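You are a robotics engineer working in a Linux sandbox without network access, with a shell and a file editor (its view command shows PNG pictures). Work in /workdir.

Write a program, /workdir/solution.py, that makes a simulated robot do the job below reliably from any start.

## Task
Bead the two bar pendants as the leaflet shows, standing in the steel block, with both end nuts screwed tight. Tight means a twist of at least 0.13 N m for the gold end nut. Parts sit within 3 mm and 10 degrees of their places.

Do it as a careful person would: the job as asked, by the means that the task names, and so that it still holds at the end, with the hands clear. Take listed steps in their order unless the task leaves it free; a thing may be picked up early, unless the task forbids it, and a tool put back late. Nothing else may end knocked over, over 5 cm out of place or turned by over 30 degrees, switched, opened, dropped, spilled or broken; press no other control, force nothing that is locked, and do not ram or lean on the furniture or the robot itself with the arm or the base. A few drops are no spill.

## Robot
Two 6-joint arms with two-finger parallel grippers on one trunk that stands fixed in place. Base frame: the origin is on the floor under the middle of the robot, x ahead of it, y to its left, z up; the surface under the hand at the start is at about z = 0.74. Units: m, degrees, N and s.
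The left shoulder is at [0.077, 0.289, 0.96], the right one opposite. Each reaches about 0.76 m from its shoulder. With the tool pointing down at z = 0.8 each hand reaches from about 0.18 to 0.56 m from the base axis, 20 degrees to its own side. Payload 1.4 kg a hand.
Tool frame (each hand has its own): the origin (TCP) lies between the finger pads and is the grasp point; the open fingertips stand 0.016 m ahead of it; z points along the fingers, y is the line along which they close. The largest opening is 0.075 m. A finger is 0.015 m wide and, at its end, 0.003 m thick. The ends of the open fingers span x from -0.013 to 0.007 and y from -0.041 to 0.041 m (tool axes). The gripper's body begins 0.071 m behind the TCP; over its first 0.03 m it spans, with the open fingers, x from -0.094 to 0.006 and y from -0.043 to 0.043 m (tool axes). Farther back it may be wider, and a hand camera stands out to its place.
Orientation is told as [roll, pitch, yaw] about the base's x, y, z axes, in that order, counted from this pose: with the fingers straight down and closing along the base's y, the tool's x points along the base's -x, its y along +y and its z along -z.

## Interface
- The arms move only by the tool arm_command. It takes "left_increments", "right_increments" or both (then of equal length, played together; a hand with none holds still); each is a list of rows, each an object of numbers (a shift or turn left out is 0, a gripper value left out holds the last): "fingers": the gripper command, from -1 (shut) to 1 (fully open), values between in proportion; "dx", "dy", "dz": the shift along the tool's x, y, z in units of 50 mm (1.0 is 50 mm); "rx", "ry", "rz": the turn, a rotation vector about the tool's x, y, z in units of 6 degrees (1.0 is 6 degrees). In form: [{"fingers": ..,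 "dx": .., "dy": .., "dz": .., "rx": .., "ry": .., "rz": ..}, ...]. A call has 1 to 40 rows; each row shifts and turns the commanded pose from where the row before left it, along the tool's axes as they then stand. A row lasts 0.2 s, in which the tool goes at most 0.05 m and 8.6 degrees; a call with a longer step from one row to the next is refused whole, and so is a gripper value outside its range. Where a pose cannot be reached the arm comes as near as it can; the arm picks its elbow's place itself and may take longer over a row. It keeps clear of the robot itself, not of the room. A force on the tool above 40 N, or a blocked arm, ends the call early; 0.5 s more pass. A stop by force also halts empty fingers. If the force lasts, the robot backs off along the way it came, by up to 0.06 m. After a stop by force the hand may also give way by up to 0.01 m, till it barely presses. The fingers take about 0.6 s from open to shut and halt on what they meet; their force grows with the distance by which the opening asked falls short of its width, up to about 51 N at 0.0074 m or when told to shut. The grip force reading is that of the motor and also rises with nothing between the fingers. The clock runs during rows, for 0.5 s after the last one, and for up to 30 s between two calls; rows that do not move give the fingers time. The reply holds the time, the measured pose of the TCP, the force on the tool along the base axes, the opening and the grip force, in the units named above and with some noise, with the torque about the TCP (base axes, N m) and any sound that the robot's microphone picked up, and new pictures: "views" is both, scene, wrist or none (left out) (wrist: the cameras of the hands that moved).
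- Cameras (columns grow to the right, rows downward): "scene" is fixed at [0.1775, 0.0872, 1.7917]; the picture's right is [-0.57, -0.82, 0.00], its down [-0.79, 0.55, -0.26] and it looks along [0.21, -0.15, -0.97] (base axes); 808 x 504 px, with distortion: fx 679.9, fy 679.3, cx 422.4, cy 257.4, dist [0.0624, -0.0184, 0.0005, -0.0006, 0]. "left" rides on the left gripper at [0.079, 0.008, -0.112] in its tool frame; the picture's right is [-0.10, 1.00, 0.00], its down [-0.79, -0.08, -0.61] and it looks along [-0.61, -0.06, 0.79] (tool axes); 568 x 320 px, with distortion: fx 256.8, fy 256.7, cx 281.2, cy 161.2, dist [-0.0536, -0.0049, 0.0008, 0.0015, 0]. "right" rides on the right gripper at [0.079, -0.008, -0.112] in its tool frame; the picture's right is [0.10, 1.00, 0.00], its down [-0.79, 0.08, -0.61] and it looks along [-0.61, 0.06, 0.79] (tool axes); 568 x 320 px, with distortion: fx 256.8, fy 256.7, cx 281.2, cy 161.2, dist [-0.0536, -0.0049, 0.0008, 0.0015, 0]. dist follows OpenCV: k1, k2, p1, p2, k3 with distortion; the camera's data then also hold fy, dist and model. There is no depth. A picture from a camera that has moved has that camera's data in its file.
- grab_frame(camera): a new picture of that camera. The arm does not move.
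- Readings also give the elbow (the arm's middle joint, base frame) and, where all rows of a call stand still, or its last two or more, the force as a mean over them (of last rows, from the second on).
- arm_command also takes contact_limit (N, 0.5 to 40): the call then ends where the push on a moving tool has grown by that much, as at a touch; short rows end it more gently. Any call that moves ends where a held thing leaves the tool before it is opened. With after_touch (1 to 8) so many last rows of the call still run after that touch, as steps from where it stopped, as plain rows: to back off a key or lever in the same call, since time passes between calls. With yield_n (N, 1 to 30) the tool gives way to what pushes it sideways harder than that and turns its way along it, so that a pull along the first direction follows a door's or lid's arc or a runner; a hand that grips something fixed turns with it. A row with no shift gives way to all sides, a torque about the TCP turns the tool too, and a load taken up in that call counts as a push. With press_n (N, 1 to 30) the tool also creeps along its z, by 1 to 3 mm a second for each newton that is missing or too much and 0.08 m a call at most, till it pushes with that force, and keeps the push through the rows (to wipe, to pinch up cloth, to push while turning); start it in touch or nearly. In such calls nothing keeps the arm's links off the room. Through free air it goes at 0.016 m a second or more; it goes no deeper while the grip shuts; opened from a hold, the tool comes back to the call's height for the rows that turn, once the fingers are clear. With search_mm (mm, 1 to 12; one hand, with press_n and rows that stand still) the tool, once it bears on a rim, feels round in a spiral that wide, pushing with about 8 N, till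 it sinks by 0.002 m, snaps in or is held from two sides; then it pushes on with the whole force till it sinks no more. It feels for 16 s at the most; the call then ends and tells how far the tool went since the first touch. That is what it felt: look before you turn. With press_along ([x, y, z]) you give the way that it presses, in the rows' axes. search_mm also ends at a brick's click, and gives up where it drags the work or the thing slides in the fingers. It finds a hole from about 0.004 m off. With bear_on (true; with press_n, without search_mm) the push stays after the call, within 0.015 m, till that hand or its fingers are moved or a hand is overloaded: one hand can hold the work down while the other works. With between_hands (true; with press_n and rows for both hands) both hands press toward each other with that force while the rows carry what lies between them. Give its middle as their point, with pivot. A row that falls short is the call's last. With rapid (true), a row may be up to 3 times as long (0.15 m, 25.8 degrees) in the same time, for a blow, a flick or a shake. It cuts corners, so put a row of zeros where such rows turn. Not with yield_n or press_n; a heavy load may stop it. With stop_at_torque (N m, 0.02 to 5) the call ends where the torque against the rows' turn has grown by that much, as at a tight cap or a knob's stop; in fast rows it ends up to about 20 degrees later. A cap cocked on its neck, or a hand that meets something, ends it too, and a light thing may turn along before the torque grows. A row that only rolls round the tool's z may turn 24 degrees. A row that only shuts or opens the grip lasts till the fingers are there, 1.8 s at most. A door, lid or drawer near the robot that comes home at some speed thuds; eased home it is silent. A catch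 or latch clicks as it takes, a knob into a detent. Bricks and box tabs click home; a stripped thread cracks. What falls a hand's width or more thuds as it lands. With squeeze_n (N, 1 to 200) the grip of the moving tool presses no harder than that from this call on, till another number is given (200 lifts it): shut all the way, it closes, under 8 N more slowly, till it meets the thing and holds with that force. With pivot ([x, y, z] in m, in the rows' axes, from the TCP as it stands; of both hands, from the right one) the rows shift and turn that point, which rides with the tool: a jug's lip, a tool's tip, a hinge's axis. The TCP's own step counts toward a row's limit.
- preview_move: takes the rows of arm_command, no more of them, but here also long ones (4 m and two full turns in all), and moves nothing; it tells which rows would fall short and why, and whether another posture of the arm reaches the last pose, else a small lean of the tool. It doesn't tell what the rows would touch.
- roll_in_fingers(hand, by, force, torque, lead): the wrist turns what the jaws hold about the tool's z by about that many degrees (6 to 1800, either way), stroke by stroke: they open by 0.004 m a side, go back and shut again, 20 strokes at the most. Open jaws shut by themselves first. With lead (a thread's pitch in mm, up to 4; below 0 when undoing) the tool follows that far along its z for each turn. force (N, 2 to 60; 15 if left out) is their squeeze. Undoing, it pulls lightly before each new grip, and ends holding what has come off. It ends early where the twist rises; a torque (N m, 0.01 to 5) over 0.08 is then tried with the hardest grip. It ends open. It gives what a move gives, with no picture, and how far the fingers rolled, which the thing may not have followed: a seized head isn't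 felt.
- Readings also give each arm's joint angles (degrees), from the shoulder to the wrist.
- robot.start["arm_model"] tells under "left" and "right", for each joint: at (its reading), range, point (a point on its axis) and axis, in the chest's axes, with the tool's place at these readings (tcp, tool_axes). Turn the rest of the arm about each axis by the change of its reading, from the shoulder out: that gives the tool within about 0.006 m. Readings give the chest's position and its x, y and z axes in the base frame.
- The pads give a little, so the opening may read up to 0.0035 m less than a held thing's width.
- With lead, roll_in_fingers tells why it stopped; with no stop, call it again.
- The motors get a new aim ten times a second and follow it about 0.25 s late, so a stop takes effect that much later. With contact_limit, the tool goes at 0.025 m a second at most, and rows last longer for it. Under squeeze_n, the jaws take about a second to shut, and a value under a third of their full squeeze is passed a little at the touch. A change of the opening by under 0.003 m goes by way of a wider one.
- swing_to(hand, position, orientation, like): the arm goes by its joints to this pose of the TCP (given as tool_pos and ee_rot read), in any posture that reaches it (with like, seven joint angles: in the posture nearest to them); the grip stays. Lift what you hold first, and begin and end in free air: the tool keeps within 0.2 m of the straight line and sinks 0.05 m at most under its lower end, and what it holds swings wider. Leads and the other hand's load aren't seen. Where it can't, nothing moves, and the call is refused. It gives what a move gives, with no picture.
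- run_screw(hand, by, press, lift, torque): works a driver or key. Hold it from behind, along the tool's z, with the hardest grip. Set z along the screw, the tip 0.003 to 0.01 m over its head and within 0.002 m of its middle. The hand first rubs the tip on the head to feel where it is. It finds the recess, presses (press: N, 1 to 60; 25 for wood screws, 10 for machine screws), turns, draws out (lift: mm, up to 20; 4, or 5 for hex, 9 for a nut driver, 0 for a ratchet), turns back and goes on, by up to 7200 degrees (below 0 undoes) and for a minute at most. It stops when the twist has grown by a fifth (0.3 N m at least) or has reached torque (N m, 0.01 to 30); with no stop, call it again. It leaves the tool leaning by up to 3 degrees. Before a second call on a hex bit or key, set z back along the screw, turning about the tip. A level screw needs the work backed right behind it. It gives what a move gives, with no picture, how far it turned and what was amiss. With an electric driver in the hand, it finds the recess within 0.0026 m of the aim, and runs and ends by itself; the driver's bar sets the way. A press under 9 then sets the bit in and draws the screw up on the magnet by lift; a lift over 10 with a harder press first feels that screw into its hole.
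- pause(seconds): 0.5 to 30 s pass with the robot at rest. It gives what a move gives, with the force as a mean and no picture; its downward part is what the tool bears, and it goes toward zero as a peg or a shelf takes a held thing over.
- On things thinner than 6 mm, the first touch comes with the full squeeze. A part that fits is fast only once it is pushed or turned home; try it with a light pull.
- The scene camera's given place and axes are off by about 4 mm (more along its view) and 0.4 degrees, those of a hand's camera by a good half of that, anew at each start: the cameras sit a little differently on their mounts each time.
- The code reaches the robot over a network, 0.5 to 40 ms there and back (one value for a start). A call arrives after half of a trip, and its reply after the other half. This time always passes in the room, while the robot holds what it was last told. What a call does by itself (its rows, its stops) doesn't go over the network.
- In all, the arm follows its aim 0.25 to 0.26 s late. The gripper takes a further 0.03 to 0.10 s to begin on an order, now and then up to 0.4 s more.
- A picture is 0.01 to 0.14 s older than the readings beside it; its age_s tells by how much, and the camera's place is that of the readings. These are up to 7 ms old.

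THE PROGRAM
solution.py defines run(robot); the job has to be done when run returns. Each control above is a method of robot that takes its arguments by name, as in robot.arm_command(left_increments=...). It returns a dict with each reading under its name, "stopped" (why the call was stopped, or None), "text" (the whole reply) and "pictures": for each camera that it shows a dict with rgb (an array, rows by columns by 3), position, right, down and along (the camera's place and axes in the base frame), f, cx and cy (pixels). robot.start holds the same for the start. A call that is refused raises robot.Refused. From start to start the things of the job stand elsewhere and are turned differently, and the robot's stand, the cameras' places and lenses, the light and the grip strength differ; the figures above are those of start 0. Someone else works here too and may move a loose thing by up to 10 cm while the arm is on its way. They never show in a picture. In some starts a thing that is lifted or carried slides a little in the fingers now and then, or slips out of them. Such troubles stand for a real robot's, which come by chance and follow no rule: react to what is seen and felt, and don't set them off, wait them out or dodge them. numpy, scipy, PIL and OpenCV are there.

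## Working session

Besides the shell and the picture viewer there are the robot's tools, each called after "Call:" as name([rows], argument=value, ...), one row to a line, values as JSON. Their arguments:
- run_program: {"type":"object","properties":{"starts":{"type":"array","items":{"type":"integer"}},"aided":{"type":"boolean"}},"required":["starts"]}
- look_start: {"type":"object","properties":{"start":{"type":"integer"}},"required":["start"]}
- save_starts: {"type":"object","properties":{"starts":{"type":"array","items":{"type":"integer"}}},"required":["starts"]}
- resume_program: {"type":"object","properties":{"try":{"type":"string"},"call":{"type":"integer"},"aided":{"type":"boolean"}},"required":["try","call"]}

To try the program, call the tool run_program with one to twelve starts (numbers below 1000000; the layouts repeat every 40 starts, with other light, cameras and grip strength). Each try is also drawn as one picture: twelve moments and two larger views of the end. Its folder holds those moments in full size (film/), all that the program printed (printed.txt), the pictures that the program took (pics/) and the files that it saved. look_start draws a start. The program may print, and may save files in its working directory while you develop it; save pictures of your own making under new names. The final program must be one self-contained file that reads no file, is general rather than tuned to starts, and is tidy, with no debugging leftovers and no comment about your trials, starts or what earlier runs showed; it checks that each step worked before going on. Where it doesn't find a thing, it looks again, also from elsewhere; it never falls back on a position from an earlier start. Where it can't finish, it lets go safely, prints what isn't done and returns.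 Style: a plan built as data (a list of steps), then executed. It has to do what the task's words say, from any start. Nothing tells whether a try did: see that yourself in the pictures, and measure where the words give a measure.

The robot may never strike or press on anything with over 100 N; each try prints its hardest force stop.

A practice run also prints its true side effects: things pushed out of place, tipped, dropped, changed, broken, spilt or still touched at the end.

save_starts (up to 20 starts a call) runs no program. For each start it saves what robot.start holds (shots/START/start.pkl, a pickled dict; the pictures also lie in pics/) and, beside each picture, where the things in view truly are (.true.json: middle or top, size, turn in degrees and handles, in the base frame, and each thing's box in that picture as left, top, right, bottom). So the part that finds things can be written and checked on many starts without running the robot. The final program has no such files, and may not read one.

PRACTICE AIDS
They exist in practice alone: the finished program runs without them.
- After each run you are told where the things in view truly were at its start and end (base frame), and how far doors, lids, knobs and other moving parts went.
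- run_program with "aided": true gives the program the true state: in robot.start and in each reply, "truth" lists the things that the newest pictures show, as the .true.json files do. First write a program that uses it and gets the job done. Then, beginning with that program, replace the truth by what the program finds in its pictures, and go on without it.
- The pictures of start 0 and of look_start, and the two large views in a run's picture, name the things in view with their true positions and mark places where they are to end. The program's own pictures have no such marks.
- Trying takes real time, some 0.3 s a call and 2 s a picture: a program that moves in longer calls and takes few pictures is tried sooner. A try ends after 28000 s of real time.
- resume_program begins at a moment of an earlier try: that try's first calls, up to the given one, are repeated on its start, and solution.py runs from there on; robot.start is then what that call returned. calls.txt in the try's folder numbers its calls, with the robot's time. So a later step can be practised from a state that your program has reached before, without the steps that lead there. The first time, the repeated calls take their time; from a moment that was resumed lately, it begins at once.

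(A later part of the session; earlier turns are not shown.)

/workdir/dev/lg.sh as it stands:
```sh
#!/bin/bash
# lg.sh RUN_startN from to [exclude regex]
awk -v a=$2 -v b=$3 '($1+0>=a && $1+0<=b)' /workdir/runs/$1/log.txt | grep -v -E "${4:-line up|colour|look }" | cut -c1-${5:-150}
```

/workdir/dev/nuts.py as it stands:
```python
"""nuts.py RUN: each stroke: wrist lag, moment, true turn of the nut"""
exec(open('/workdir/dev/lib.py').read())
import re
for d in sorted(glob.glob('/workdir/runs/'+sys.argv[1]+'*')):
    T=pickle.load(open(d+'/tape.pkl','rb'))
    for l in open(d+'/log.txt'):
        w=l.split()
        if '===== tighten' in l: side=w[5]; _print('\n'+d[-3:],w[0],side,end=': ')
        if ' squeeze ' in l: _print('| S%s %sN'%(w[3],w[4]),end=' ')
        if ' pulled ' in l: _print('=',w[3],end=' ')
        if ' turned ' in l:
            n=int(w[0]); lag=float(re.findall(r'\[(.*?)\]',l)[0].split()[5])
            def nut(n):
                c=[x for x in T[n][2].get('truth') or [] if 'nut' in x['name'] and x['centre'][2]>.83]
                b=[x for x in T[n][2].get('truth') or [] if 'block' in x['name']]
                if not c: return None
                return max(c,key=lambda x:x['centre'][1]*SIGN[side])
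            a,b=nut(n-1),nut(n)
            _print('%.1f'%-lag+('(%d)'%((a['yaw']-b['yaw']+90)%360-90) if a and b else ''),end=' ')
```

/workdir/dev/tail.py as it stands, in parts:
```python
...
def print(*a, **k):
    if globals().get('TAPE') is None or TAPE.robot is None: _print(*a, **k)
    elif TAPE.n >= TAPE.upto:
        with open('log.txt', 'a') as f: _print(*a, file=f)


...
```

View /workdir/tmp/a.png

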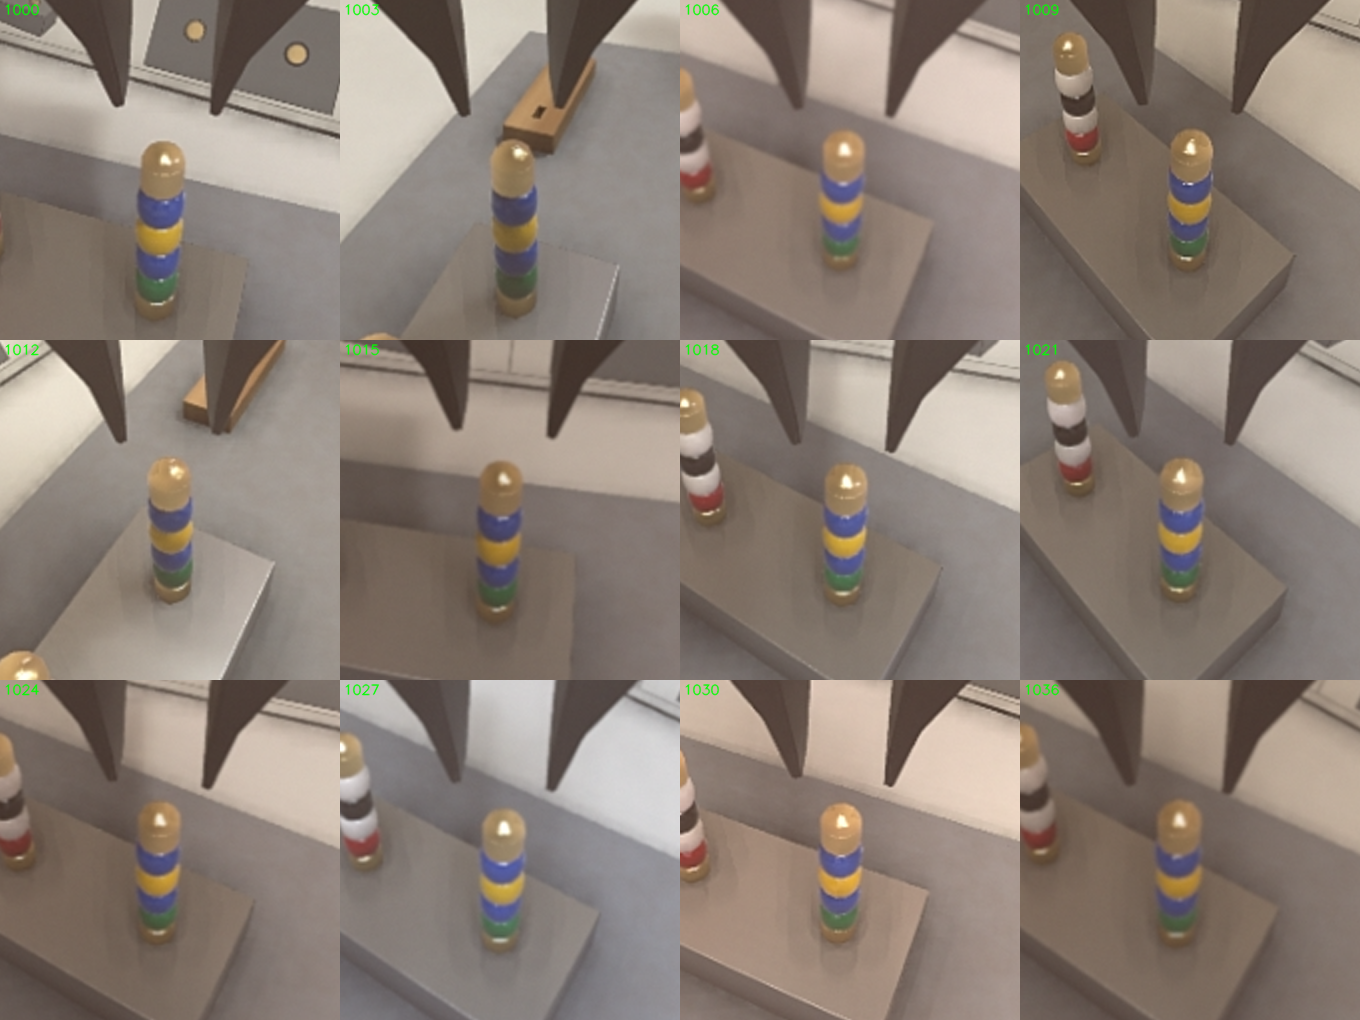

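```bash
cd /workdir; python3 - <<'E'
import glob,re
import numpy as np
rows=[]
for f in sorted(glob.glob('/workdir/runs/03[67]_*/log.txt')):
    free=[];pull=[];inpull=False
    for l in open(f):
        if '===== tighten' in l: free=[];pull=[];inpull=False
        if ' squeeze ' in l: inpull=True
        if ' turned ' in l:
            m=float(l.split(']')[1].split()[0]); (pull if inpull else free).append(m)
        if ' pulled ' in l:
            e=float(l.split()[-1]); inpull=False
            if e>.155: rows.append((e,max(pull),np.median(free[1:-1]),max(pull)-np.median(free[1:-1]),f[-11:-8]))
            pull=[]
r=np.array([x[:4] for x in rows]); print(len(r)); print('est, peak reading, free-running reading, difference'); print(np.percentile(r,[0,10,50,100],axis=0).round(3)); print(sorted(rows,key=lambda x:x[3])[:4])
E
sh dev/lg.sh 037_start405 385 402 "look" 130; python3 dev/nuts.py 037_start405 | cut -c1-500
```

```text
48
est, peak reading, free-running reading, difference
[[0.2   0.23  0.035 0.17 ]
 [0.202 0.24  0.04  0.19 ]
 [0.217 0.28  0.05  0.23 ]
 [0.298 0.33  0.07  0.28 ]]
[(0.206, 0.23, np.float64(0.06), np.float64(0.17), '371'), (0.217, 0.23, np.float64(0.05), np.float64(0.18), '364'), (0.201, 0.24, np.float64(0.055), np.float64(0.185), '329'), (0.219, 0.25, np.float64(0.065), np.float64(0.185), '419')]
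388 741    turned [ 0.24  0.95 -0.71  1.   -0.09 -0.5 ] 0.04 12.4
392 755    turned [ 0.17  0.4  -0.1   0.14  0.15 -0.41] 0.07 12.3
396 769    turned [ 0.24  0.74 -0.76  0.84  0.04 -0.54] 0.1 12.1
400 783    turned [ 0.26  0.55 -0.45  0.48  0.23 -0.42] -0.01 12.2

405 280 left: 0.5(178) 0.4(176) 0.5(179) 0.5(179) 0.5(179) 0.3(180) 0.3(180) 0.3(180) 0.4(180) 0.5(180) 0.5(180) 0.7(179) 1.3(30) | S44 43.7N 1.0(7) 1.4(7) 1.6(8) 1.5(7) 1.6(5) 1.0(0) 1.5(1) 1.8(3) = 0.202 
405 380 right: 0.4(180) 0.5(180) 0.4(180) 0.5(180) 0.4(180) 0.6(181) 0.6(180) 0.2(181) 0.4(181) 0.5(0) 0.8(180) 0.7(181) 0.8(40) | S44 44.0N 1.1(7) 1.2(8) 1.3(7) 1.7(7) 1.5(7) 2.0(7) = 0.225 
```

```bash
cd /workdir && md5sum solution.py && wc -l solution.py && python3 -m py_compile solution.py && echo compiles && grep -nE "truth|open\(|pickle|imwrite|imread|np\.load|np\.save" solution.py | head; ls -d tries/* 2>/dev/null | tail -15
```

```text
3325a340018238b5f24b841ffe1c3169  solution.py
2217 solution.py
compiles
```

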